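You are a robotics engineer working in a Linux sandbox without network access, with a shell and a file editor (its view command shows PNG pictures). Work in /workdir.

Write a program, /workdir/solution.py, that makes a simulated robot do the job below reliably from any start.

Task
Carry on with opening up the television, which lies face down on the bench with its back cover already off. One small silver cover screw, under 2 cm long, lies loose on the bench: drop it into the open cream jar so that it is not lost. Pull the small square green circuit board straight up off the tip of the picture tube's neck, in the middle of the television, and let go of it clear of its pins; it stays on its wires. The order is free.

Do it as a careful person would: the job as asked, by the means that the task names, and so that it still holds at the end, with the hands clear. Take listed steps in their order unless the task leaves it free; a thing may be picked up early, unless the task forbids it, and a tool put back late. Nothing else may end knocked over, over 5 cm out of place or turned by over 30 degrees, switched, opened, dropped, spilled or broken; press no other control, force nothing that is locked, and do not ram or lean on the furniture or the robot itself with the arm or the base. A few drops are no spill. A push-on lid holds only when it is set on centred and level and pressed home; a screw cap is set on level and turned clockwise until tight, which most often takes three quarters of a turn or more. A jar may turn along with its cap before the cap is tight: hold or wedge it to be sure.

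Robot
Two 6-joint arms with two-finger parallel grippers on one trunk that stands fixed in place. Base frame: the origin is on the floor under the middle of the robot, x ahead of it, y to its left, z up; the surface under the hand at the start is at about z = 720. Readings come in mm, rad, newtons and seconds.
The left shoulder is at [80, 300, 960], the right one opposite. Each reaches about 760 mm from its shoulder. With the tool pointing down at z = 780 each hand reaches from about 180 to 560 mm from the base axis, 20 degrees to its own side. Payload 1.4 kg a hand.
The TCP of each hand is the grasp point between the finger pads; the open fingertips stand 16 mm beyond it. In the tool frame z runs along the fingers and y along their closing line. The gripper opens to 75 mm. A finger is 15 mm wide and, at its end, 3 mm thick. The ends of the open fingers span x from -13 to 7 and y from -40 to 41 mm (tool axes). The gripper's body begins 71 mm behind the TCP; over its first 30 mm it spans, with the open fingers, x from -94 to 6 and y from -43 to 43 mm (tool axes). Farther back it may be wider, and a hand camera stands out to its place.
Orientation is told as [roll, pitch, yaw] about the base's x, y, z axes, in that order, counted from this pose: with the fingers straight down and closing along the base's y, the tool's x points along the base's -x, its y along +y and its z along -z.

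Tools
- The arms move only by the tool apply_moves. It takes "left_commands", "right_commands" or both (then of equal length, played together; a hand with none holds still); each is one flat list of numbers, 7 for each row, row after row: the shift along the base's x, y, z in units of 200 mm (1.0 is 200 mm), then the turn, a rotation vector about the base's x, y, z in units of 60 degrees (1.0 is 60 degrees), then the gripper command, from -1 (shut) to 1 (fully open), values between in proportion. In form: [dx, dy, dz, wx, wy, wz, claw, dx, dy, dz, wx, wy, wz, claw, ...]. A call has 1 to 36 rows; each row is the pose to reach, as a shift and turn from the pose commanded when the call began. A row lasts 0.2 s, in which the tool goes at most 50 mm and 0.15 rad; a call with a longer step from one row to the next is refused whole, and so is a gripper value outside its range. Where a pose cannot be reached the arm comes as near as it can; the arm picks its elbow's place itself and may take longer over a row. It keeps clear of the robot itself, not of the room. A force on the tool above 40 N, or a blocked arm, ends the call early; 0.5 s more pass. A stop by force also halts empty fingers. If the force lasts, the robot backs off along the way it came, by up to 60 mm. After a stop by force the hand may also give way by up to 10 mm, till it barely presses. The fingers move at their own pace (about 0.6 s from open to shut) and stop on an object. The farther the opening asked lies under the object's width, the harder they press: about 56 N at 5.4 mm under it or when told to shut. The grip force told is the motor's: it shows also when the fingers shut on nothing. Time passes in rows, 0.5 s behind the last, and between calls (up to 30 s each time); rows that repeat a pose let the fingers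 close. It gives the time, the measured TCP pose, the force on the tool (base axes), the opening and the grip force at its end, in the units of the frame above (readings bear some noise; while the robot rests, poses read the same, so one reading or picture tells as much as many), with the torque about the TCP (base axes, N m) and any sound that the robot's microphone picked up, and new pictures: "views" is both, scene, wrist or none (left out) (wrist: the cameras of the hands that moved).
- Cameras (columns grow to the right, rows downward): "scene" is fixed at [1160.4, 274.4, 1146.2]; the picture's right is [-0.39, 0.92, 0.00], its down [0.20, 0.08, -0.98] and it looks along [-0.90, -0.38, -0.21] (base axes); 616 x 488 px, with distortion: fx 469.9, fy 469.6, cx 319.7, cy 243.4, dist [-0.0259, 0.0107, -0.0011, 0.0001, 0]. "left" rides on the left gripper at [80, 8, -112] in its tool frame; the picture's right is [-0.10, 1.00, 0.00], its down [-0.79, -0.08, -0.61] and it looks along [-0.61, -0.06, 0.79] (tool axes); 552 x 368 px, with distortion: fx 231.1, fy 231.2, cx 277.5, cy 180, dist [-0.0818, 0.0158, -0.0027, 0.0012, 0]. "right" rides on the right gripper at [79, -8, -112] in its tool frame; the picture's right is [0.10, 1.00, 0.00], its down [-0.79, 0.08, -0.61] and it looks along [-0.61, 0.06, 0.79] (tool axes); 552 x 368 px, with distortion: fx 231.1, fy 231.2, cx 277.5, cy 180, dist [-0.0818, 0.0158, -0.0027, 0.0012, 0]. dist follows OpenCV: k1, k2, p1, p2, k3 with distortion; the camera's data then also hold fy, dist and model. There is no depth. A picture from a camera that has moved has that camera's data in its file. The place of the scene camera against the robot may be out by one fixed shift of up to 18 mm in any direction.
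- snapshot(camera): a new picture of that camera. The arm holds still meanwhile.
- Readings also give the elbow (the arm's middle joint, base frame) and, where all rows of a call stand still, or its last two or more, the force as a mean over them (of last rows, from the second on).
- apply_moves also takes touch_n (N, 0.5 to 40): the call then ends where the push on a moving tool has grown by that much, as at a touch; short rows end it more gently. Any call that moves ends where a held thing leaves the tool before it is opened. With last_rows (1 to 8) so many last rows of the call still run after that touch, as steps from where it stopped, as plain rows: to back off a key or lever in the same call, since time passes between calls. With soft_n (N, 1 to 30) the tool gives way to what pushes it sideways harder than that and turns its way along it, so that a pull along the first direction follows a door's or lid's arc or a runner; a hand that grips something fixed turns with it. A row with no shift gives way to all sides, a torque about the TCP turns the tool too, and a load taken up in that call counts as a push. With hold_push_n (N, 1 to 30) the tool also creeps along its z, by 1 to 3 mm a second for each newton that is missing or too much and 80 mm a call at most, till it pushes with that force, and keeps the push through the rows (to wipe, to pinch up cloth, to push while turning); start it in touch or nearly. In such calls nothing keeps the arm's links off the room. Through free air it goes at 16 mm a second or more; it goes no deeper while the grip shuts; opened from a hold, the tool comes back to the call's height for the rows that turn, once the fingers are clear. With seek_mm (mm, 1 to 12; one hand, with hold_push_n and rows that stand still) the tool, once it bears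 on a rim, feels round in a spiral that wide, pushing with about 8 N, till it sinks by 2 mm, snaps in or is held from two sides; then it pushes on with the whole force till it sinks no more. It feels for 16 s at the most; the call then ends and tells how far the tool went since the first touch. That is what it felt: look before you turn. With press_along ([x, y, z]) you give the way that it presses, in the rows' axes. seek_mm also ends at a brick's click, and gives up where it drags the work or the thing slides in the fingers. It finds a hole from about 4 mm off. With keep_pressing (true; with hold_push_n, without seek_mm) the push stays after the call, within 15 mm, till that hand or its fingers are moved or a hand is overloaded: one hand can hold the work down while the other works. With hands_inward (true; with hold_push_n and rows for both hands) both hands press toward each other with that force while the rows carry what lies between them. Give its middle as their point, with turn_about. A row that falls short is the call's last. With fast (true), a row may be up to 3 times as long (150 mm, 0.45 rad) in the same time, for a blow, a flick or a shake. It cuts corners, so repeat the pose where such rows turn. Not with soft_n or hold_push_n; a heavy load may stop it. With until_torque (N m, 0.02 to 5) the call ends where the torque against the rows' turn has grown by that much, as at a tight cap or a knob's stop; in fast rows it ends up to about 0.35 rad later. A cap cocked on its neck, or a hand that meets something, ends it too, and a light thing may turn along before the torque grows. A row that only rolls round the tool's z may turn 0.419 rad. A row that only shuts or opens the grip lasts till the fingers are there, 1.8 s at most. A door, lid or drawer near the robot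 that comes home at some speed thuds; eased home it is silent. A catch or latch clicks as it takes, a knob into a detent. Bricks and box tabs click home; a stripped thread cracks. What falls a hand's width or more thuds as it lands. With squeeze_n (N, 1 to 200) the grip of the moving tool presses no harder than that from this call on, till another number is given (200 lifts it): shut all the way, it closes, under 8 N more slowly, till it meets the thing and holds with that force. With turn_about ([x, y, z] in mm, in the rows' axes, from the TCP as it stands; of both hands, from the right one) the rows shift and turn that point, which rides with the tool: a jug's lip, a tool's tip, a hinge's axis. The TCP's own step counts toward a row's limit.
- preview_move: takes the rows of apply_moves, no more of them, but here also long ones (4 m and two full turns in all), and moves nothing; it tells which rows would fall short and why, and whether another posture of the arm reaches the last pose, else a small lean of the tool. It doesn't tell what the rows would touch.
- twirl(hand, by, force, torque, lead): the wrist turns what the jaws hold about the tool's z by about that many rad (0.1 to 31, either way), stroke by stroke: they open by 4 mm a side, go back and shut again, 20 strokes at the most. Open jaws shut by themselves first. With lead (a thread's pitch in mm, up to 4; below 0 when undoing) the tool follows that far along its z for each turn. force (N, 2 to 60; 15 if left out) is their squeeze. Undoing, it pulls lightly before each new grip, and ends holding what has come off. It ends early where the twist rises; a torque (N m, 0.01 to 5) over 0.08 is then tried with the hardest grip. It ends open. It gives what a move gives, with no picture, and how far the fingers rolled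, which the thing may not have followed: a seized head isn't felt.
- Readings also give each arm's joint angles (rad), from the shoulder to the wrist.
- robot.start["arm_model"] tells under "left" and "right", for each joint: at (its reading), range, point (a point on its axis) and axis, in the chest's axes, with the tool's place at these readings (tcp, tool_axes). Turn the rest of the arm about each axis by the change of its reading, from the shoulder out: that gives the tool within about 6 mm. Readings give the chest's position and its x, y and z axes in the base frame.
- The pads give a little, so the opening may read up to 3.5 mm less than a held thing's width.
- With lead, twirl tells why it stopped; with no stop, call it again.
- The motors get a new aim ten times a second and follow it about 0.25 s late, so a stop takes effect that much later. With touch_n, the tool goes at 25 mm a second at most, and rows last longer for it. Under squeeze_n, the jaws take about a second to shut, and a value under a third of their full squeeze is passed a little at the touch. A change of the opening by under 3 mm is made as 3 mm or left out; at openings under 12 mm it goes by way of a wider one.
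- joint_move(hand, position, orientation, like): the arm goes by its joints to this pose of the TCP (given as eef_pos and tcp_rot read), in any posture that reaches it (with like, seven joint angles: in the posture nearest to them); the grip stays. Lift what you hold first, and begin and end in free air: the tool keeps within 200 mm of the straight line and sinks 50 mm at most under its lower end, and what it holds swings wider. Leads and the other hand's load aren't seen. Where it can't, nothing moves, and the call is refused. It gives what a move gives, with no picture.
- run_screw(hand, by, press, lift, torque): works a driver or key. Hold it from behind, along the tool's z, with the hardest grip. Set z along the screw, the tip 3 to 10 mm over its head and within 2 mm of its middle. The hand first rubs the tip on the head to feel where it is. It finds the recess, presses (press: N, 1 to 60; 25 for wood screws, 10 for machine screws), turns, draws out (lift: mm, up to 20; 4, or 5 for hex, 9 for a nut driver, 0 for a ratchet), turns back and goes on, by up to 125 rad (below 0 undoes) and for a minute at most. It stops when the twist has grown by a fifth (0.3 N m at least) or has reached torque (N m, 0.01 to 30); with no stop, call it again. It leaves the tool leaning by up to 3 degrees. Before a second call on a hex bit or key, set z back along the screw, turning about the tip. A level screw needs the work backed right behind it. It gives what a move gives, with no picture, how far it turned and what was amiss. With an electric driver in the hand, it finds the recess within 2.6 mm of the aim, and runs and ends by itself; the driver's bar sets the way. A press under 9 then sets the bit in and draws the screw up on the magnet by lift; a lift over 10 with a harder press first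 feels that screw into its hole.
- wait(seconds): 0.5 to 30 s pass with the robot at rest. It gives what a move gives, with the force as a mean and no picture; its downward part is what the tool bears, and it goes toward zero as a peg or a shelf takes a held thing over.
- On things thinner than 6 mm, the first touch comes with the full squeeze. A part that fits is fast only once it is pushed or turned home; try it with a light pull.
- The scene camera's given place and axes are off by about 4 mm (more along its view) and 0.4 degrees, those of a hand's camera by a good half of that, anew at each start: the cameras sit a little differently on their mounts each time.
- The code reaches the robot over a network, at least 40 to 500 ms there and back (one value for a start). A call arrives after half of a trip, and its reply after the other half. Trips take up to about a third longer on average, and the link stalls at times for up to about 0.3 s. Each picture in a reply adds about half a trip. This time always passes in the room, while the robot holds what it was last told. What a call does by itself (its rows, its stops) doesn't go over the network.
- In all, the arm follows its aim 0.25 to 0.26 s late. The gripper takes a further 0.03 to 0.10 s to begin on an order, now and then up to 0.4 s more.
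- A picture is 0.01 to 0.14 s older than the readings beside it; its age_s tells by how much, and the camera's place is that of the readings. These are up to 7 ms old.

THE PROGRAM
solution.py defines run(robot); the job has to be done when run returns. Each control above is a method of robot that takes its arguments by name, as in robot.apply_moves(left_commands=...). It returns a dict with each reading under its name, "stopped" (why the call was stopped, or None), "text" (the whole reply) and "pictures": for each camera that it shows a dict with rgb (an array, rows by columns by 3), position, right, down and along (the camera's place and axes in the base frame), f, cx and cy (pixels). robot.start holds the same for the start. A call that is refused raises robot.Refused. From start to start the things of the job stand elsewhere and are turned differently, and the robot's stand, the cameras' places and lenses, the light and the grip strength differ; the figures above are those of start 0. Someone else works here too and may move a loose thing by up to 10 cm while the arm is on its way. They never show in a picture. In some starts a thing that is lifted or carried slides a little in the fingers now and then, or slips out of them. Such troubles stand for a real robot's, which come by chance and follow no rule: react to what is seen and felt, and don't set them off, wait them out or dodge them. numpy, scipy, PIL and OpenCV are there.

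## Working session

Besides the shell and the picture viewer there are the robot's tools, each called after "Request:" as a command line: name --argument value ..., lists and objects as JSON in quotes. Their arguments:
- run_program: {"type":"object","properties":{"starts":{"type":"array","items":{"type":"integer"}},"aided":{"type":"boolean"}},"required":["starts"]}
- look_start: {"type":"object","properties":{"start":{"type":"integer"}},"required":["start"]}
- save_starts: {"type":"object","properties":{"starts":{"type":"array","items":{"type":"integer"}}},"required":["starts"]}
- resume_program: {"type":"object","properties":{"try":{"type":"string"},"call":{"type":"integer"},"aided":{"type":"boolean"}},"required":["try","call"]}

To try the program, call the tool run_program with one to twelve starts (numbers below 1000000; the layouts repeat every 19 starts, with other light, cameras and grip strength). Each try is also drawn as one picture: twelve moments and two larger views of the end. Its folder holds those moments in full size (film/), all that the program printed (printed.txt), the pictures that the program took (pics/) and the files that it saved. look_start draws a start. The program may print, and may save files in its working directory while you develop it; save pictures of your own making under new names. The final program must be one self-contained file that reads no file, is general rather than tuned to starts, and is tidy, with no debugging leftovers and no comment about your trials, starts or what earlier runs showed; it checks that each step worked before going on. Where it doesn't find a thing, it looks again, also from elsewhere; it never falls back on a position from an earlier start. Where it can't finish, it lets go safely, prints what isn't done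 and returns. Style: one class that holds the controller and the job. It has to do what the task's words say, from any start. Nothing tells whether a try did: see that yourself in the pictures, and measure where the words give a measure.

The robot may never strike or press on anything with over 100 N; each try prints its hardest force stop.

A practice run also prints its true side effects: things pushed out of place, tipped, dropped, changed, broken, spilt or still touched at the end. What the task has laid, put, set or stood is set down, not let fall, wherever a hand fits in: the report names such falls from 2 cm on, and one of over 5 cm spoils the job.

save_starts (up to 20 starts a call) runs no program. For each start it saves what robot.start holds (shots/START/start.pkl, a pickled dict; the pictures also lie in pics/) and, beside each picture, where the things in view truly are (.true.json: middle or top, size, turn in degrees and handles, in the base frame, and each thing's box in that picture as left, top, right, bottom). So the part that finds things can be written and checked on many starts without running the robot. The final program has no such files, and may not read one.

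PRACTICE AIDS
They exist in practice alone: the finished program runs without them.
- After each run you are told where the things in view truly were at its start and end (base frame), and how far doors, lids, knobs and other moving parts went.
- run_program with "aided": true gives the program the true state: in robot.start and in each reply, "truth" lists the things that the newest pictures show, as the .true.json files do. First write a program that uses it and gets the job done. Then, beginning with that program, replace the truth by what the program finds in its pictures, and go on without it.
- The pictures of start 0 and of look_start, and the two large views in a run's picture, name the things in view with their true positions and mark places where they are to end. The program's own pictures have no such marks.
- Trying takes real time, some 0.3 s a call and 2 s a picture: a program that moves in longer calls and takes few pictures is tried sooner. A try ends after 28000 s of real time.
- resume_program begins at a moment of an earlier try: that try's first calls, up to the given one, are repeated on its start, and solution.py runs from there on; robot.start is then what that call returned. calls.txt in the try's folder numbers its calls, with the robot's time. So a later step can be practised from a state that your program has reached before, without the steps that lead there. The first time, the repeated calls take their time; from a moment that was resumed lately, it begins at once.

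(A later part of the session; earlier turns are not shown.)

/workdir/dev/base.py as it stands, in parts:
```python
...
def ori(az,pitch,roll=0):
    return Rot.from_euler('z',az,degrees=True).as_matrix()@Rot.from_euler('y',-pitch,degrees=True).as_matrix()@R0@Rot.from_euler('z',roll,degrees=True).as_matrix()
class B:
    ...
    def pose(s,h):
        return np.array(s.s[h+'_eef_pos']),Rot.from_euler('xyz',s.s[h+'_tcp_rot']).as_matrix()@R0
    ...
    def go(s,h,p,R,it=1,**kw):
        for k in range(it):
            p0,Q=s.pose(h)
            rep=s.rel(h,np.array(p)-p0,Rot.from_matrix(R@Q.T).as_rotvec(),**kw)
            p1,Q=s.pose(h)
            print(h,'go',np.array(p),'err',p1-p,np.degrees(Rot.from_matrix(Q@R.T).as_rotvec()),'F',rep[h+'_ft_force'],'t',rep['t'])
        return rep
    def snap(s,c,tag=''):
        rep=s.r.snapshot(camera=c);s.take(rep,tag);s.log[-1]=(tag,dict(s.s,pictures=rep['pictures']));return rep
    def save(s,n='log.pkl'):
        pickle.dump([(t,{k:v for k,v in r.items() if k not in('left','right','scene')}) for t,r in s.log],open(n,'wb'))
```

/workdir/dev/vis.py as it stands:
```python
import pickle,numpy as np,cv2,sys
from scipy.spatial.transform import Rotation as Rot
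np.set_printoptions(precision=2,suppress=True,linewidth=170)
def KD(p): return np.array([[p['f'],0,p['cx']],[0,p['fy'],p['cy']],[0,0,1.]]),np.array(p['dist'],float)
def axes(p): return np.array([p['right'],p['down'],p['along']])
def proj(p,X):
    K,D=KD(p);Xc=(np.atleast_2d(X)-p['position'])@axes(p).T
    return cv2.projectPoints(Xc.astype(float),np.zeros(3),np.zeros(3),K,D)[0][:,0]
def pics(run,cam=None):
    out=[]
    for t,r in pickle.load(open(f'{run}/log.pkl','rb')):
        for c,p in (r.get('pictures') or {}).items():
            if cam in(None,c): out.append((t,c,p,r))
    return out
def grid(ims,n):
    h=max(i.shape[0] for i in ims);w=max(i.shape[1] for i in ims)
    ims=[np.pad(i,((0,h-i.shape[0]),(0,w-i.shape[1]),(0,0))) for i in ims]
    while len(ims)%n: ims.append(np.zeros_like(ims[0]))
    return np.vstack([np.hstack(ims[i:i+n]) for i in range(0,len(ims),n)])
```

View /workdir/dev/a.png

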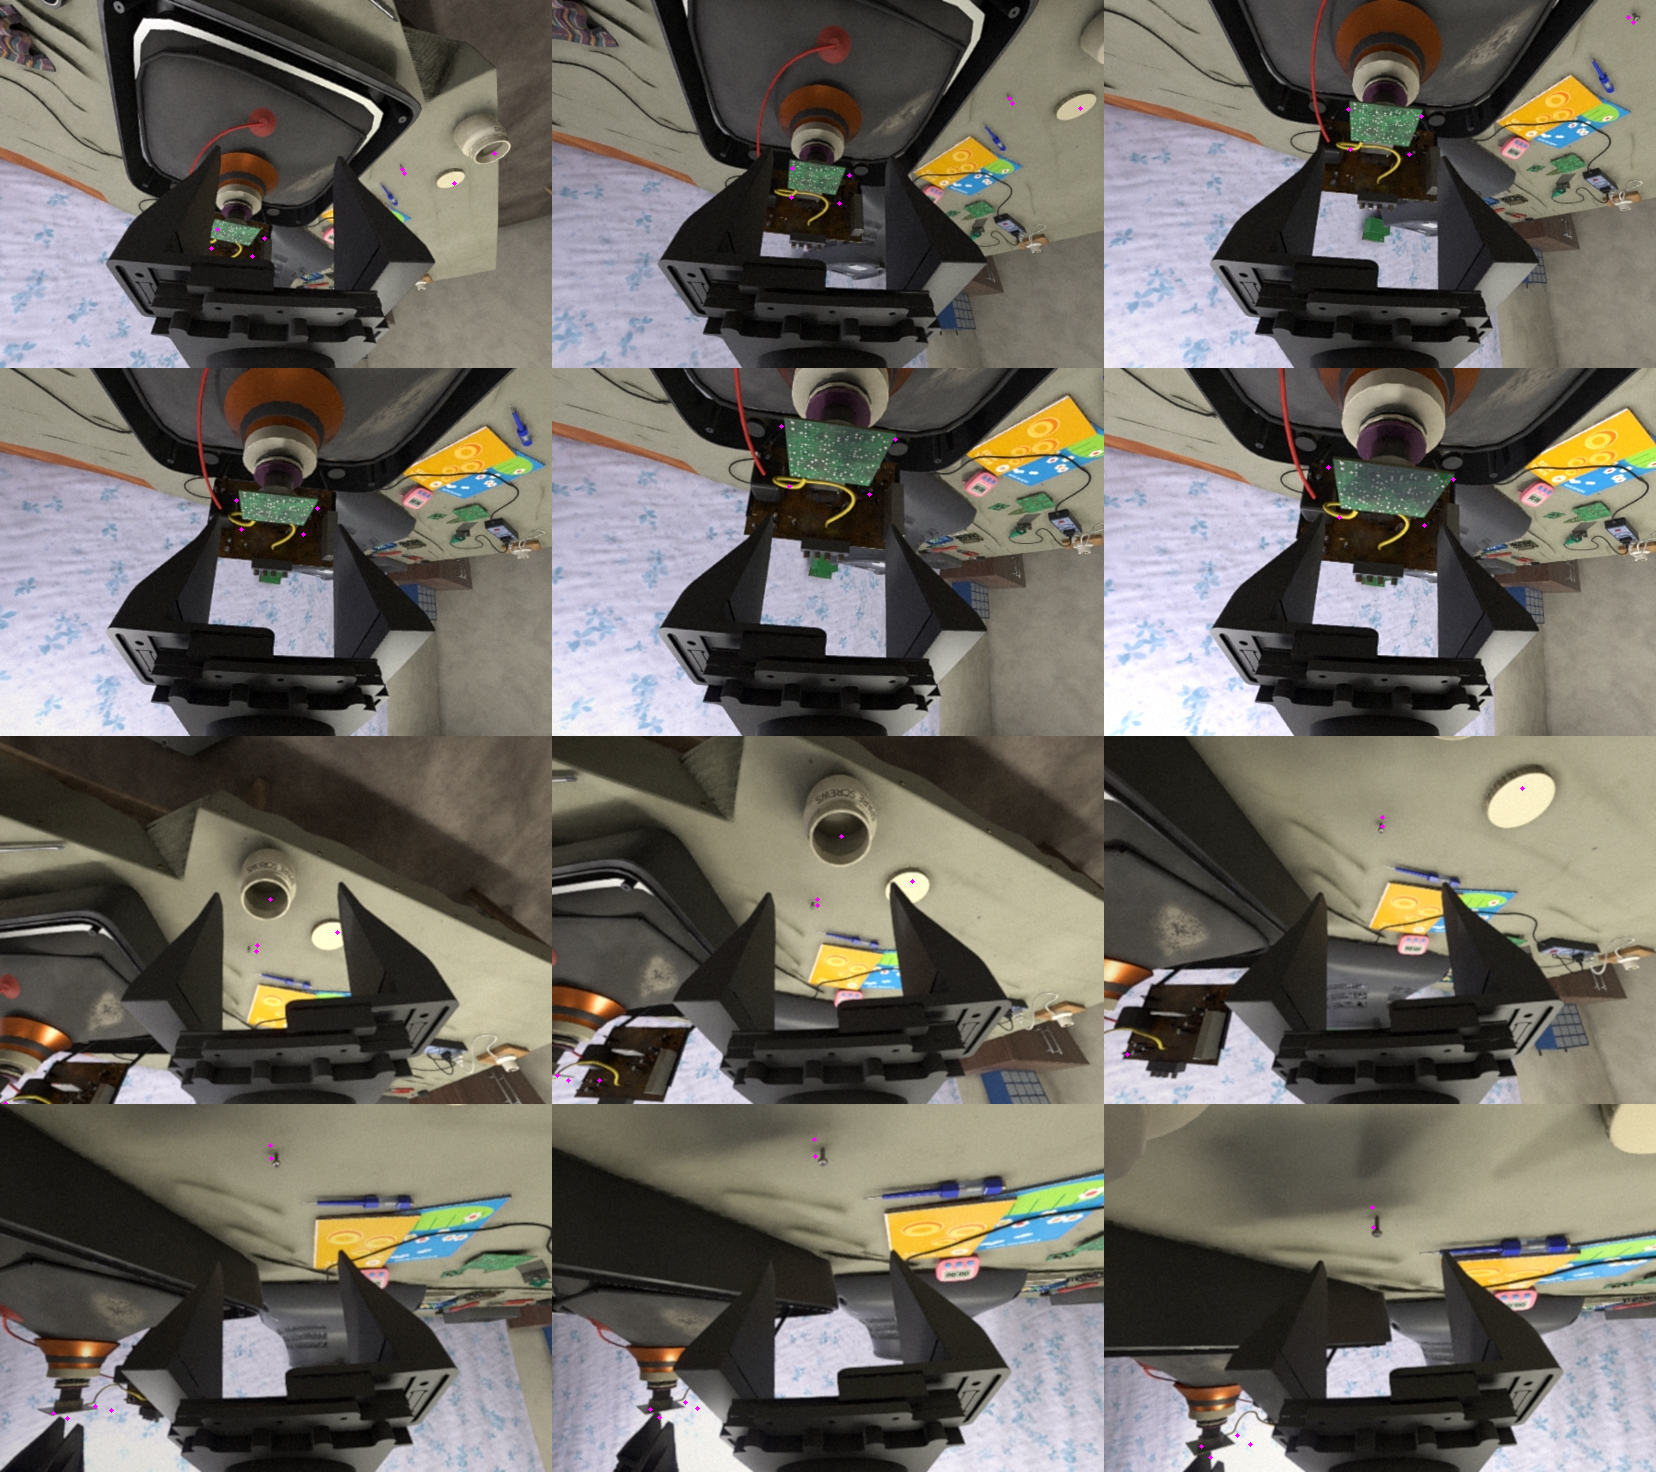

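```bash
cd /workdir/dev; cat > t1.py <<'E'
from vis import *
R=pics('../runs/003_start0','right');L=pics('../runs/003_start0','left')
def cr(p,x,y,w,h,k): return cv2.resize(p['rgb'][y:y+h,x:x+w,::-1],None,fx=k,fy=k,interpolation=cv2.INTER_CUBIC)
ims=[cr(R[5][2],200,30,160,130,5),cr(R[6][2],200,60,160,130,5),cr(L[6][2],200,70,160,130,5),cr(L[2][2],210,60,160,130,5)]
cv2.imwrite('a.png',grid(ims,2))
print(R[5][3]['truth'])
E
python3 t1.py
```

```text
[{'name': 'cover screw', 'centre': [615.0, 49.0, 728.0], 'size': [8.0, 8.0, 17.0], 'yaw': -45.0, 'tilt': 1, 'foot_top_z': [720.0, 737.0]}, {'name': 'screw jar', 'top': [477.0, 151.0, 724.0], 'size': [58.0, 58.0], 'yaw': -130.0}, {'name': 'tube neck board', 'centre': [542.0, -340.0, 987.0], 'size': [64.0, 60.0, 15.0], 'yaw': -104.0, 'tilt': 0, 'foot_top_z': [980.0, 994.0]}, {'name': 'neck board wires', 'centre': [621.0, -370.0, 979.0], 'corners': [[684.0, -367.0, 992.0], [640.0, -332.0, 978.0], [567.0, -367.0, 994.0], [597.0, -407.0, 977.0]], 'top_z': 994.0}, {'name': 'cream plastic jar', 'centre': [477.0, 151.0, 761.0], 'size': [84.0, 84.0, 83.0], 'yaw': -130.0, 'tilt': 0, 'foot_top_z': [720.0, 803.0]}, {'name': 'tube television', 'centre': [561.0, -345.0, 878.0], 'size': [486.0, 460.0, 316.0], 'yaw': -104.0, 'tilt': 0, 'foot_top_z': [720.0, 1036.0]}, {'name': 'jar lid', 'centre': [636.0, 212.0, 727.0], 'size': [72.0, 71.0, 15.0], 'yaw': -135.0, 'tilt': 0, 'foot_top_z': [720.0, 735.0]}, {'name': 'blue mains tester', 'centre': [735.0, 77.0, 727.0], 'size': [142.0, 16.0, 15.0], 'yaw': -132.0, 'tilt': 41, 'foot_top_z': [716.0, 738.0]}]
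```

View /workdir/dev/a.png

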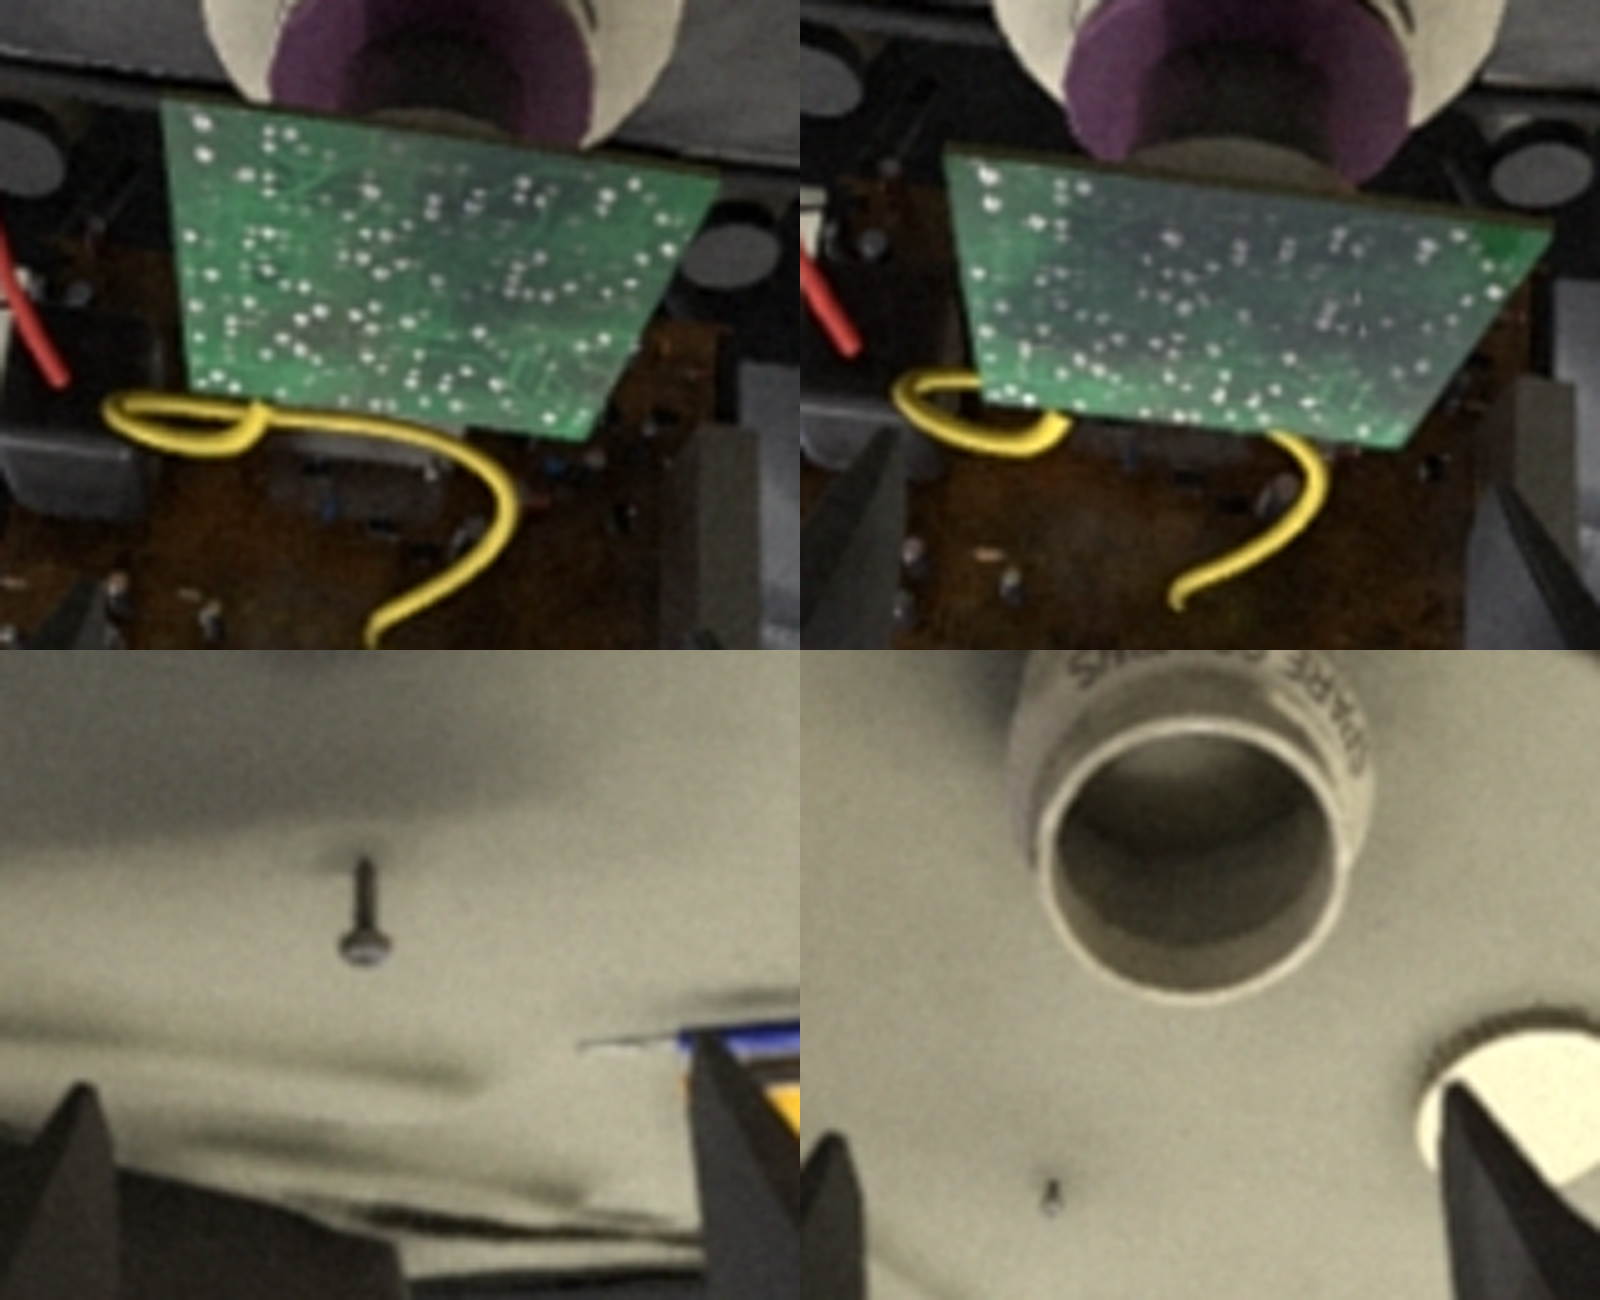

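```bash
cd /workdir; cat > solution.py <<'E'
import sys,os
sys.path.insert(0,'/workdir/dev')
from base import *
import builtins,base
base.print=lambda *a:None
def run(robot):
    b=B(robot)
    bd=np.array(b.truth['tube neck board']['centre']);sc=bd+[73,390,-259];jar=np.array(b.truth['cream plastic jar']['centre'])
    p,R=b.pose('right')
    b.go('right',p+[-50,0,30],R)
    b.go('right',p+[-50,0,150],ori(0,10))
    b.go('right',[380,-300,1130],ori(0,40));b.snap('right','survey')
    for d,pi in [((-25,6,120),38),((0,0,75),38),((0,0,40),38)]:
        b.go('right',bd+d,ori(-14,pi));b.snap('right','board')
    for q,az,pi in [((400,250,1000),-20,20),((470,200,930),-20,30)]:
        b.go('left',q,ori(az,pi));b.snap('left','survey')
    b.snap('scene','scene')
    aj=np.degrees(np.arctan2(*(sc-jar)[[1,0]]))
    az=aj+35 if aj+35<10 else aj-35
    for h in (170,110,60,25):
        b.go('left',sc+[0,0,h],ori(az,40));b.snap('left','screw')
    b.go('left',sc+[0,0,150],ori(az,40))
    aj=np.degrees(np.arctan2(jar[1]-300,jar[0]-60))
    for h in (170,110,75):
        b.go('left',jar+[0,0,h],ori(aj,25));b.snap('left','jar')
    b.save()
E
```

```text
(no output)
```

Request:
run_program --starts '[1,2,4,5,7,9,12,14,15,17]' --aided true

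```text
start 1: the program ran to its end; ended at 27 s after 30 calls; force stops 0; side effects: none; picture: runs/004_start1/film.png
truly, at the start (base frame, mm): cover screw middle [544.0, 120.0, 728.0], turned -45.0 degrees; screw jar top [433.0, 261.0, 724.0], turned -36.0 degrees; tube neck board middle [471.0, -270.0, 987.0], turned -104.0 degrees; cream plastic jar middle [433.0, 261.0, 761.0], turned -36.0 degrees; tube television middle [491.0, -274.0, 878.0], turned -104.0 degrees; cross-head screwdriver middle [193.0, -178.0, 733.0], turned 69.0 degrees; jar lid middle [566.0, 283.0, 727.0], turned -135.0 degrees; neck board wires middle [551.0, -299.0, 979.0]; glue tube middle [151.0, -510.0, 734.0], turned -70.0 degrees; red battery middle [215.0, -542.0, 725.0], turned 28.0 degrees; insulating tape roll middle [268.0, -599.0, 729.0], turned -135.0 degrees; blue mains tester middle [664.0, 148.0, 727.0], turned -132.0 degrees; paper tape roll middle [203.0, -609.0, 726.0], turned -115.0 degrees
truly, at the end (base frame, mm): cover screw middle [544.0, 120.0, 728.0], turned -45.0 degrees; screw jar top [433.0, 261.0, 724.0], turned -36.0 degrees; tube neck board middle [471.0, -270.0, 987.0], turned -104.0 degrees; cream plastic jar middle [433.0, 261.0, 761.0], turned -36.0 degrees; neck board wires middle [551.0, -299.0, 979.0]; jar lid middle [566.0, 283.0, 727.0], turned -135.0 degrees; tube television middle [491.0, -274.0, 878.0], turned -104.0 degrees; blue mains tester middle [664.0, 148.0, 727.0], turned -132.0 degrees; yellow notebook cover middle [783.0, 92.0, 728.0], turned to -0.0 degrees (shut 0.0, open 180.0); yellow notebook middle [782.0, 90.0, 725.0], turned -125.0 degrees; blue notebook cover middle [843.0, 199.0, 725.0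], turned to -0.0 degrees (shut 0.0, open 180.0); blue notebook middle [842.0, 197.0, 722.0], turned -117.0 degrees
truly, parts that move: yellow notebook cover turns from 0 (shut) to 180 (open) degrees: -0 at the start, -0 to -0 on the way, -0 at the end; blue notebook cover turns from 0 (shut) to 180 (open) degrees: -0 at the start, -0 to -0 on the way, -0 at the end

start 2: the program ran to its end; ended at 34 s after 30 calls; force stops 0; side effects: none; picture: runs/004_start2/film.png
truly, at the start (base frame, mm): cover screw middle [650.0, 156.0, 728.0], turned -45.0 degrees; tube neck board middle [577.0, -234.0, 987.0], turned -104.0 degrees; cream plastic jar middle [452.0, 230.0, 761.0], turned -129.0 degrees; cross-head screwdriver middle [299.0, -143.0, 733.0], turned 69.0 degrees; tube television middle [597.0, -239.0, 878.0], turned -104.0 degrees; lighter spark wheel middle [218.0, -294.0, 725.0], turned to 0.0 degrees (shut 0.0, open 360.0); amber lighter middle [210.0, -331.0, 725.0], turned 71.0 degrees; glue tube middle [257.0, -475.0, 734.0], turned -70.0 degrees; red battery middle [321.0, -507.0, 725.0], turned 28.0 degrees; neck board wires middle [657.0, -264.0, 979.0]; insulating tape roll middle [374.0, -564.0, 729.0], turned -135.0 degrees; jar lid middle [672.0, 318.0, 727.0], turned -135.0 degrees; paper tape roll middle [309.0, -574.0, 726.0], turned -115.0 degrees; blue mains tester middle [770.0, 183.0, 727.0], turned -132.0 degrees; knitted rag middle [442.0, -724.0, 736.0], its own corners [[512.0, -639.0, 721.0], [399.0, -635.0, 735.0], [366.0, -799.0, 741.0], [491.0, -812.0, 721.0]], 54% lying open
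truly, at the end (base frame, mm): cover screw middle [650.0, 156.0, 728.0], turned -45.0 degrees; tube neck board middle [577.0, -234.0, 987.0], turned -104.0 degrees; cream plastic jar middle [452.0, 230.0, 761.0], turned -129.0 degrees; neck board wires middle [657.0, -264.0, 979.0]; tube television middle [597.0, -239.0, 878.0], turned -104.0 degrees; jar lid middle [672.0, 318.0, 727.0], turned -135.0 degrees; blue mains tester middle [770.0, 183.0, 727.0], turned -132.0 degrees; cross-head screwdriver middle [299.0, -143.0, 733.0], turned 69.0 degrees
truly, parts that move: lighter spark wheel turns from 0 (shut) to 360 (open) degrees: 0 at the start, 0 to 0 on the way, 0 at the end; yellow notebook cover turns from 0 (shut) to 180 (open) degrees: -0 at the start, -0 to -0 on the way, -0 at the end; blue notebook cover turns from 0 (shut) to 180 (open) degrees: -0 at the start, -0 to -0 on the way, -0 at the end; timer start key slides from 0 (shut) to 2 (open) mm: -0 at the start, -0 to -0 on the way, -0 at the end; timer second key slides from 0 (shut) to 2 (open) mm: -0 at the start, -0 to -0 on the way, -0 at the end; timer minute key slides from 0 (shut) to 2 (open) mm: -0 at the start, -0 to -0 on the way, -0 at the end

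start 4: the program ran to its end; ended at 33 s after 30 calls; force stops 0; side effects: none; picture: runs/004_start4/film.png
truly, at the start (base frame, mm): cover screw middle [650.0, 85.0, 728.0], turned -45.0 degrees; screw jar top [507.0, 180.0, 724.0], turned -114.0 degrees; tube neck board middle [577.0, -305.0, 987.0], turned -104.0 degrees; cross-head screwdriver middle [299.0, -213.0, 733.0], turned 69.0 degrees; cream plastic jar middle [507.0, 180.0, 761.0], turned -114.0 degrees; tube television middle [597.0, -310.0, 878.0], turned -104.0 degrees; neck board wires middle [657.0, -335.0, 979.0]; jar lid middle [672.0, 247.0, 727.0], turned -135.0 degrees; glue tube middle [257.0, -546.0, 734.0], turned -70.0 degrees; red battery middle [321.0, -577.0, 725.0], turned 28.0 degrees; insulating tape roll middle [374.0, -635.0, 729.0], turned -135.0 degrees; terminal circuit board middle [87.0, -512.0, 731.0], turned -41.0 degrees
truly, at the end (base frame, mm): cover screw middle [650.0, 85.0, 728.0], turned -45.0 degrees; screw jar top [507.0, 180.0, 724.0], turned -114.0 degrees; tube neck board middle [577.0, -305.0, 987.0], turned -104.0 degrees; cream plastic jar middle [507.0, 180.0, 761.0], turned -114.0 degrees; neck board wires middle [657.0, -335.0, 979.0]; jar lid middle [672.0, 247.0, 727.0], turned -135.0 degrees; tube television middle [597.0, -310.0, 878.0], turned -104.0 degrees; blue mains tester middle [770.0, 113.0, 727.0], turned -132.0 degrees; yellow notebook cover middle [889.0, 56.0, 728.0], turned to -0.0 degrees (shut 0.0, open 180.0); yellow notebook middle [888.0, 55.0, 725.0], turned -125.0 degrees
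truly, parts that move: yellow notebook cover turns from 0 (shut) to 180 (open) degrees: -0 at the start, -0 to -0 on the way, -0 at the end; blue notebook cover turns from 0 (shut) to 180 (open) degrees: -0 at the start, -0 to -0 on the way, -0 at the end

start 5: the program ran to its end; ended at 26 s after 30 calls; force stops 0; side effects: none; picture: runs/004_start5/film.png
truly, at the start (base frame, mm): screw jar top [451.0, 123.0, 724.0], turned -17.0 degrees; tube neck board middle [577.0, -305.0, 987.0], turned -104.0 degrees; cross-head screwdriver middle [299.0, -213.0, 733.0], turned 69.0 degrees; tube television middle [597.0, -310.0, 878.0], turned -104.0 degrees; cream plastic jar middle [451.0, 123.0, 761.0], turned -17.0 degrees; amber lighter middle [210.0, -402.0, 725.0], turned 71.0 degrees; neck board wires middle [657.0, -335.0, 979.0]; charger circuit board middle [224.0, -516.0, 730.0], turned -160.0 degrees; jar lid middle [672.0, 247.0, 727.0], turned -135.0 degrees; glue tube middle [257.0, -546.0, 734.0], turned -70.0 degrees; red battery middle [321.0, -577.0, 725.0], turned 28.0 degrees; glue tube cap middle [200.0, -567.0, 745.0], turned -70.0 degrees; long circuit board middle [209.0, -568.0, 731.0], turned 168.0 degrees; insulating tape roll middle [374.0, -635.0, 729.0], turned -135.0 degrees; paper tape roll middle [309.0, -644.0, 726.0], turned -115.0 degrees; hot-melt glue stick middle [186.0, -588.0, 725.0], turned 108.0 degrees
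truly, at the end (base frame, mm): cover screw middle [650.0, 85.0, 728.0], turned -45.0 degrees; screw jar top [451.0, 123.0, 724.0], turned -17.0 degrees; tube neck board middle [577.0, -305.0, 987.0], turned -104.0 degrees; cream plastic jar middle [451.0, 123.0, 761.0], turned -17.0 degrees; neck board wires middle [657.0, -335.0, 979.0]; tube television middle [597.0, -310.0, 878.0], turned -104.0 degrees; jar lid middle [672.0, 247.0, 727.0], turned -135.0 degrees; blue mains tester middle [770.0, 113.0, 727.0], turned -132.0 degrees; cross-head screwdriver middle [299.0, -213.0, 733.0], turned 69.0 degrees
truly, parts that move: yellow notebook cover turns from 0 (shut) to 180 (open) degrees: -0 at the start, -0 to -0 on the way, -0 at the end; blue notebook cover turns from 0 (shut) to 180 (open) degrees: -0 at the start, -0 to -0 on the way, -0 at the end; timer start key slides from 0 (shut) to 2 (open) mm: -0 at the start, -0 to -0 on the way, -0 at the end; timer second key slides from 0 (shut) to 2 (open) mm: -0 at the start, -0 to -0 on the way, -0 at the end; timer minute key slides from 0 (shut) to 2 (open) mm: -0 at the start, -0 to -0 on the way, -0 at the end

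start 7: the program ran to its end; ended at 34 s after 30 calls; force stops 0; side effects: none; picture: runs/004_start7/film.png
truly, at the start (base frame, mm): cover screw middle [580.0, 156.0, 728.0], turned -45.0 degrees; tube neck board middle [507.0, -234.0, 987.0], turned -104.0 degrees; cream plastic jar middle [423.0, 255.0, 761.0], turned -107.0 degrees; cross-head screwdriver middle [229.0, -143.0, 733.0], turned 69.0 degrees; amber lighter middle [139.0, -331.0, 725.0], turned 71.0 degrees; tube television middle [526.0, -239.0, 878.0], turned -104.0 degrees; charger circuit board middle [153.0, -446.0, 730.0], turned -160.0 degrees; glue tube middle [186.0, -475.0, 734.0], turned -70.0 degrees; jar lid middle [601.0, 318.0, 727.0], turned -135.0 degrees; red battery middle [250.0, -507.0, 725.0], turned 28.0 degrees; glue tube cap middle [130.0, -496.0, 745.0], turned -70.0 degrees; neck board wires middle [586.0, -264.0, 979.0]; long circuit board middle [139.0, -498.0, 731.0], turned 168.0 degrees; insulating tape roll middle [303.0, -564.0, 729.0], turned -135.0 degrees; paper tape roll middle [239.0, -574.0, 726.0], turned -115.0 degrees; hot-melt glue stick middle [116.0, -517.0, 725.0], turned 108.0 degrees
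truly, at the end (base frame, mm): cover screw middle [580.0, 156.0, 728.0], turned -45.0 degrees; tube neck board middle [507.0, -234.0, 987.0], turned -104.0 degrees; cream plastic jar middle [423.0, 255.0, 761.0], turned -107.0 degrees; neck board wires middle [586.0, -264.0, 979.0]; jar lid middle [601.0, 318.0, 727.0], turned -135.0 degrees; tube television middle [526.0, -239.0, 878.0], turned -104.0 degrees; blue mains tester middle [700.0, 183.0, 727.0], turned -132.0 degrees; cross-head screwdriver middle [229.0, -143.0, 733.0], turned 69.0 degrees; yellow notebook cover middle [818.0, 127.0, 728.0], turned to -0.0 degrees (shut 0.0, open 180.0); yellow notebook middle [817.0, 126.0, 725.0], turned -125.0 degrees
truly, parts that move: yellow notebook cover turns from 0 (shut) to 180 (open) degrees: -0 at the start, -0 to -0 on the way, -0 at the end; blue notebook cover turns from 0 (shut) to 180 (open) degrees: -0 at the start, -0 to -0 on the way, -0 at the end

start 9: the program ran to its end; ended at 33 s after 30 calls; force stops 0; side effects: none; picture: runs/004_start9/film.png
truly, at the start (base frame, mm): cover screw middle [580.0, 85.0, 728.0], turned -45.0 degrees; screw jar top [472.0, 223.0, 724.0], turned 82.0 degrees; tube neck board middle [507.0, -305.0, 987.0], turned -104.0 degrees; cream plastic jar middle [472.0, 223.0, 761.0], turned 82.0 degrees; cross-head screwdriver middle [229.0, -213.0, 733.0], turned 69.0 degrees; tube television middle [526.0, -310.0, 878.0], turned -104.0 degrees; jar lid middle [601.0, 247.0, 727.0], turned -135.0 degrees; neck board wires middle [586.0, -335.0, 979.0]; glue tube middle [186.0, -546.0, 734.0], turned -70.0 degrees; red battery middle [250.0, -577.0, 725.0], turned 28.0 degrees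; insulating tape roll middle [303.0, -635.0, 729.0], turned -135.0 degrees; blue mains tester middle [700.0, 113.0, 727.0], turned -132.0 degrees
truly, at the end (base frame, mm): cover screw middle [580.0, 85.0, 728.0], turned -45.0 degrees; screw jar top [472.0, 223.0, 724.0], turned 82.0 degrees; tube neck board middle [507.0, -305.0, 987.0], turned -104.0 degrees; cream plastic jar middle [472.0, 223.0, 761.0], turned 82.0 degrees; neck board wires middle [586.0, -335.0, 979.0]; jar lid middle [601.0, 247.0, 727.0], turned -135.0 degrees; tube television middle [526.0, -310.0, 878.0], turned -104.0 degrees; blue mains tester middle [700.0, 113.0, 727.0], turned -132.0 degrees; yellow notebook cover middle [818.0, 56.0, 728.0], turned to -0.0 degrees (shut 0.0, open 180.0); yellow notebook middle [817.0, 55.0, 725.0], turned -125.0 degrees; blue notebook cover middle [878.0, 163.0, 725.0], turned to -0.0 degrees (shut 0.0, open 180.0); blue notebook middle [878.0, 162.0, 722.0], turned -117.0 degrees
truly, parts that move: yellow notebook cover turns from 0 (shut) to 180 (open) degrees: -0 at the start, -0 to -0 on the way, -0 at the end; blue notebook cover turns from 0 (shut) to 180 (open) degrees: -0 at the start, -0 to -0 on the way, -0 at the end

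start 12: the program ran to its end; ended at 32 s after 30 calls; force stops 0; side effects: none; picture: runs/004_start12/film.png
truly, at the start (base frame, mm): cover screw middle [615.0, 49.0, 728.0], turned -45.0 degrees; screw jar top [407.0, 93.0, 724.0], turned -77.0 degrees; tube neck board middle [542.0, -340.0, 987.0], turned -104.0 degrees; tube television middle [561.0, -345.0, 878.0], turned -104.0 degrees; cross-head screwdriver middle [264.0, -249.0, 733.0], turned 69.0 degrees; cream plastic jar middle [407.0, 93.0, 761.0], turned -77.0 degrees; neck board wires middle [621.0, -370.0, 979.0]; jar lid middle [636.0, 212.0, 727.0], turned -135.0 degrees; amber lighter middle [174.0, -437.0, 725.0], turned 71.0 degrees; charger circuit board middle [188.0, -552.0, 730.0], turned -160.0 degrees; glue tube middle [222.0, -581.0, 734.0], turned -70.0 degrees; red battery middle [286.0, -613.0, 725.0], turned 28.0 degrees; glue tube cap middle [165.0, -602.0, 745.0], turned -70.0 degrees; long circuit board middle [174.0, -604.0, 731.0], turned 168.0 degrees; hot-melt glue stick middle [151.0, -623.0, 725.0], turned 108.0 degrees; blue mains tester middle [735.0, 77.0, 727.0], turned -132.0 degrees
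truly, at the end (base frame, mm): cover screw middle [615.0, 49.0, 728.0], turned -45.0 degrees; tube neck board middle [542.0, -340.0, 987.0], turned -104.0 degrees; cream plastic jar middle [407.0, 93.0, 761.0], turned -77.0 degrees; neck board wires middle [621.0, -370.0, 979.0]; tube television middle [561.0, -345.0, 878.0], turned -104.0 degrees; jar lid middle [636.0, 212.0, 727.0], turned -135.0 degrees; blue mains tester middle [735.0, 77.0, 727.0], turned -132.0 degrees; cross-head screwdriver middle [264.0, -249.0, 733.0], turned 69.0 degrees
truly, parts that move: yellow notebook cover turns from 0 (shut) to 180 (open) degrees: -0 at the start, -0 to -0 on the way, -0 at the end; blue notebook cover turns from 0 (shut) to 180 (open) degrees: -0 at the start, -0 to -0 on the way, -0 at the end; timer start key slides from 0 (shut) to 2 (open) mm: -0 at the start, -0 to -0 on the way, -0 at the end; timer second key slides from 0 (shut) to 2 (open) mm: -0 at the start, -0 to -0 on the way, -0 at the end; timer minute key slides from 0 (shut) to 2 (open) mm: -0 at the start, -0 to -0 on the way, -0 at the end

start 14: the program ran to its end; ended at 32 s after 30 calls; force stops 0; side effects: none; picture: runs/004_start14/film.png
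truly, at the start (base frame, mm): cover screw middle [580.0, 14.0, 728.0], turned -45.0 degrees; screw jar top [450.0, 141.0, 724.0], turned -134.0 degrees; tube neck board middle [507.0, -376.0, 987.0], turned -104.0 degrees; cross-head screwdriver middle [229.0, -284.0, 733.0], turned 69.0 degrees; cream plastic jar middle [450.0, 141.0, 761.0], turned -134.0 degrees; tube television middle [526.0, -381.0, 878.0], turned -104.0 degrees; jar lid middle [601.0, 177.0, 727.0], turned -135.0 degrees; neck board wires middle [586.0, -405.0, 979.0]; long circuit board middle [139.0, -639.0, 731.0], turned 168.0 degrees; terminal circuit board middle [17.0, -583.0, 731.0], turned -41.0 degrees; blue mains tester middle [700.0, 42.0, 727.0], turned -132.0 degrees; hot-melt glue stick middle [116.0, -658.0, 725.0], turned 108.0 degrees; broken circuit board middle [99.0, -668.0, 736.0], turned 37.0 degrees
truly, at the end (base frame, mm): cover screw middle [580.0, 14.0, 728.0], turned -45.0 degrees; screw jar top [450.0, 141.0, 724.0], turned -134.0 degrees; tube neck board middle [507.0, -376.0, 987.0], turned -104.0 degrees; cream plastic jar middle [450.0, 141.0, 761.0], turned -134.0 degrees; neck board wires middle [586.0, -405.0, 979.0]; jar lid middle [601.0, 177.0, 727.0], turned -135.0 degrees; tube television middle [526.0, -381.0, 878.0], turned -104.0 degrees; blue mains tester middle [700.0, 42.0, 727.0], turned -132.0 degrees; yellow notebook cover middle [818.0, -14.0, 728.0], turned to -0.0 degrees (shut 0.0, open 180.0); yellow notebook middle [817.0, -16.0, 725.0], turned -125.0 degrees; blue notebook cover middle [878.0, 93.0, 725.0], turned to -0.0 degrees (shut 0.0, open 180.0); blue notebook middle [878.0, 91.0, 722.0], turned -117.0 degrees
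truly, parts that move: yellow notebook cover turns from 0 (shut) to 180 (open) degrees: -0 at the start, -0 to -0 on the way, -0 at the end; blue notebook cover turns from 0 (shut) to 180 (open) degrees: -0 at the start, -0 to -0 on the way, -0 at the end

start 15: the program ran to its end; ended at 26 s after 30 calls; force stops 0; side effects: none; picture: runs/004_start15/film.png
truly, at the start (base frame, mm): cover screw middle [580.0, 156.0, 728.0], turned -45.0 degrees; screw jar top [481.0, 277.0, 724.0], turned 36.0 degrees; tube neck board middle [507.0, -234.0, 987.0], turned -104.0 degrees; cream plastic jar middle [481.0, 277.0, 761.0], turned 36.0 degrees; cross-head screwdriver middle [229.0, -143.0, 733.0], turned 69.0 degrees; tube television middle [526.0, -239.0, 878.0], turned -104.0 degrees; charger circuit board middle [153.0, -446.0, 730.0], turned -160.0 degrees; jar lid middle [601.0, 318.0, 727.0], turned -135.0 degrees; glue tube middle [186.0, -475.0, 734.0], turned -70.0 degrees; red battery middle [250.0, -507.0, 725.0], turned 28.0 degrees; neck board wires middle [586.0, -264.0, 979.0]; glue tube cap middle [130.0, -496.0, 745.0], turned -70.0 degrees; long circuit board middle [139.0, -498.0, 731.0], turned 168.0 degrees; insulating tape roll middle [303.0, -564.0, 729.0], turned -135.0 degrees; paper tape roll middle [239.0, -574.0, 726.0], turned -115.0 degrees; hot-melt glue stick middle [116.0, -517.0, 725.0], turned 108.0 degrees
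truly, at the end (base frame, mm): cover screw middle [580.0, 156.0, 728.0], turned -45.0 degrees; tube neck board middle [507.0, -234.0, 987.0], turned -104.0 degrees; neck board wires middle [586.0, -264.0, 979.0]; cream plastic jar middle [481.0, 277.0, 761.0], turned 36.0 degrees; jar lid middle [601.0, 318.0, 727.0], turned -135.0 degrees; tube television middle [526.0, -239.0, 878.0], turned -104.0 degrees; blue mains tester middle [700.0, 183.0, 727.0], turned -132.0 degrees; yellow notebook cover middle [818.0, 127.0, 728.0], turned to -0.0 degrees (shut 0.0, open 180.0); yellow notebook middle [817.0, 126.0, 725.0], turned -125.0 degrees; cross-head screwdriver middle [229.0, -143.0, 733.0], turned 69.0 degrees; blue notebook cover middle [878.0, 234.0, 725.0], turned to -0.0 degrees (shut 0.0, open 180.0); blue notebook middle [878.0, 233.0, 722.0], turned -117.0 degrees
truly, parts that move: yellow notebook cover turns from 0 (shut) to 180 (open) degrees: -0 at the start, -0 to -0 on the way, -0 at the end; blue notebook cover turns from 0 (shut) to 180 (open) degrees: -0 at the start, -0 to -0 on the way, -0 at the end

start 17: the program ran to its end; ended at 27 s after 30 calls; force stops 0; side effects: none; picture: runs/004_start17/film.png
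truly, at the start (base frame, mm): tube neck board middle [577.0, -234.0, 987.0], turned -104.0 degrees; cream plastic jar middle [484.0, 236.0, 761.0], turned -29.0 degrees; cross-head screwdriver middle [299.0, -143.0, 733.0], turned 69.0 degrees; tube television middle [597.0, -239.0, 878.0], turned -104.0 degrees; amber lighter middle [210.0, -331.0, 725.0], turned 71.0 degrees; charger circuit board middle [224.0, -446.0, 730.0], turned -160.0 degrees; glue tube middle [257.0, -475.0, 734.0], turned -70.0 degrees; red battery middle [321.0, -507.0, 725.0], turned 28.0 degrees; neck board wires middle [657.0, -264.0, 979.0]; insulating tape roll middle [374.0, -564.0, 729.0], turned -135.0 degrees; glue tube cap middle [200.0, -496.0, 745.0], turned -70.0 degrees; long circuit board middle [209.0, -498.0, 731.0], turned 168.0 degrees; jar lid middle [672.0, 318.0, 727.0], turned -135.0 degrees; paper tape roll middle [309.0, -574.0, 726.0], turned -115.0 degrees; hot-melt glue stick middle [186.0, -517.0, 725.0], turned 108.0 degrees; broken circuit board middle [170.0, -527.0, 736.0], turned 37.0 degrees
truly, at the end (base frame, mm): cover screw middle [650.0, 156.0, 728.0], turned -45.0 degrees; tube neck board middle [577.0, -234.0, 987.0], turned -104.0 degrees; cream plastic jar middle [484.0, 236.0, 761.0], turned -29.0 degrees; neck board wires middle [657.0, -264.0, 979.0]; jar lid middle [672.0, 318.0, 727.0], turned -135.0 degrees; tube television middle [597.0, -239.0, 878.0], turned -104.0 degrees; blue mains tester middle [770.0, 183.0, 727.0], turned -132.0 degrees; cross-head screwdriver middle [299.0, -143.0, 733.0], turned 69.0 degrees; yellow notebook cover middle [889.0, 127.0, 728.0], turned to -0.0 degrees (shut 0.0, open 180.0); yellow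 notebook middle [888.0, 126.0, 725.0], turned -125.0 degrees
truly, parts that move: yellow notebook cover turns from 0 (shut) to 180 (open) degrees: -0 at the start, -0 to -0 on the way, -0 at the end; blue notebook cover turns from 0 (shut) to 180 (open) degrees: -0 at the start, -0 to -0 on the way, -0 at the end
```

```bash
cd /workdir/dev; cat > t1.py <<'E'
from vis import *
S=[1,2,4,5,7,9,12,14,15,17]
rows=[]
for s in S:
    R=pics(f'../runs/004_start{s}','right')[1:]
    rows+=[p['rgb'][:200,180:380,::-1] for t,c,p,r in R]
cv2.imwrite('a.png',grid(rows,8))
rows=[]
for s in [2,5,9,14]:
    R=pics(f'../runs/004_start{s}','left')[1:]
    rows+=[R[i][2]['rgb'][:,:,::-1] for i in (0,1,2)]
cv2.imwrite('b.png',grid(rows,3))
E
python3 t1.py
```

```text
(no output)
```

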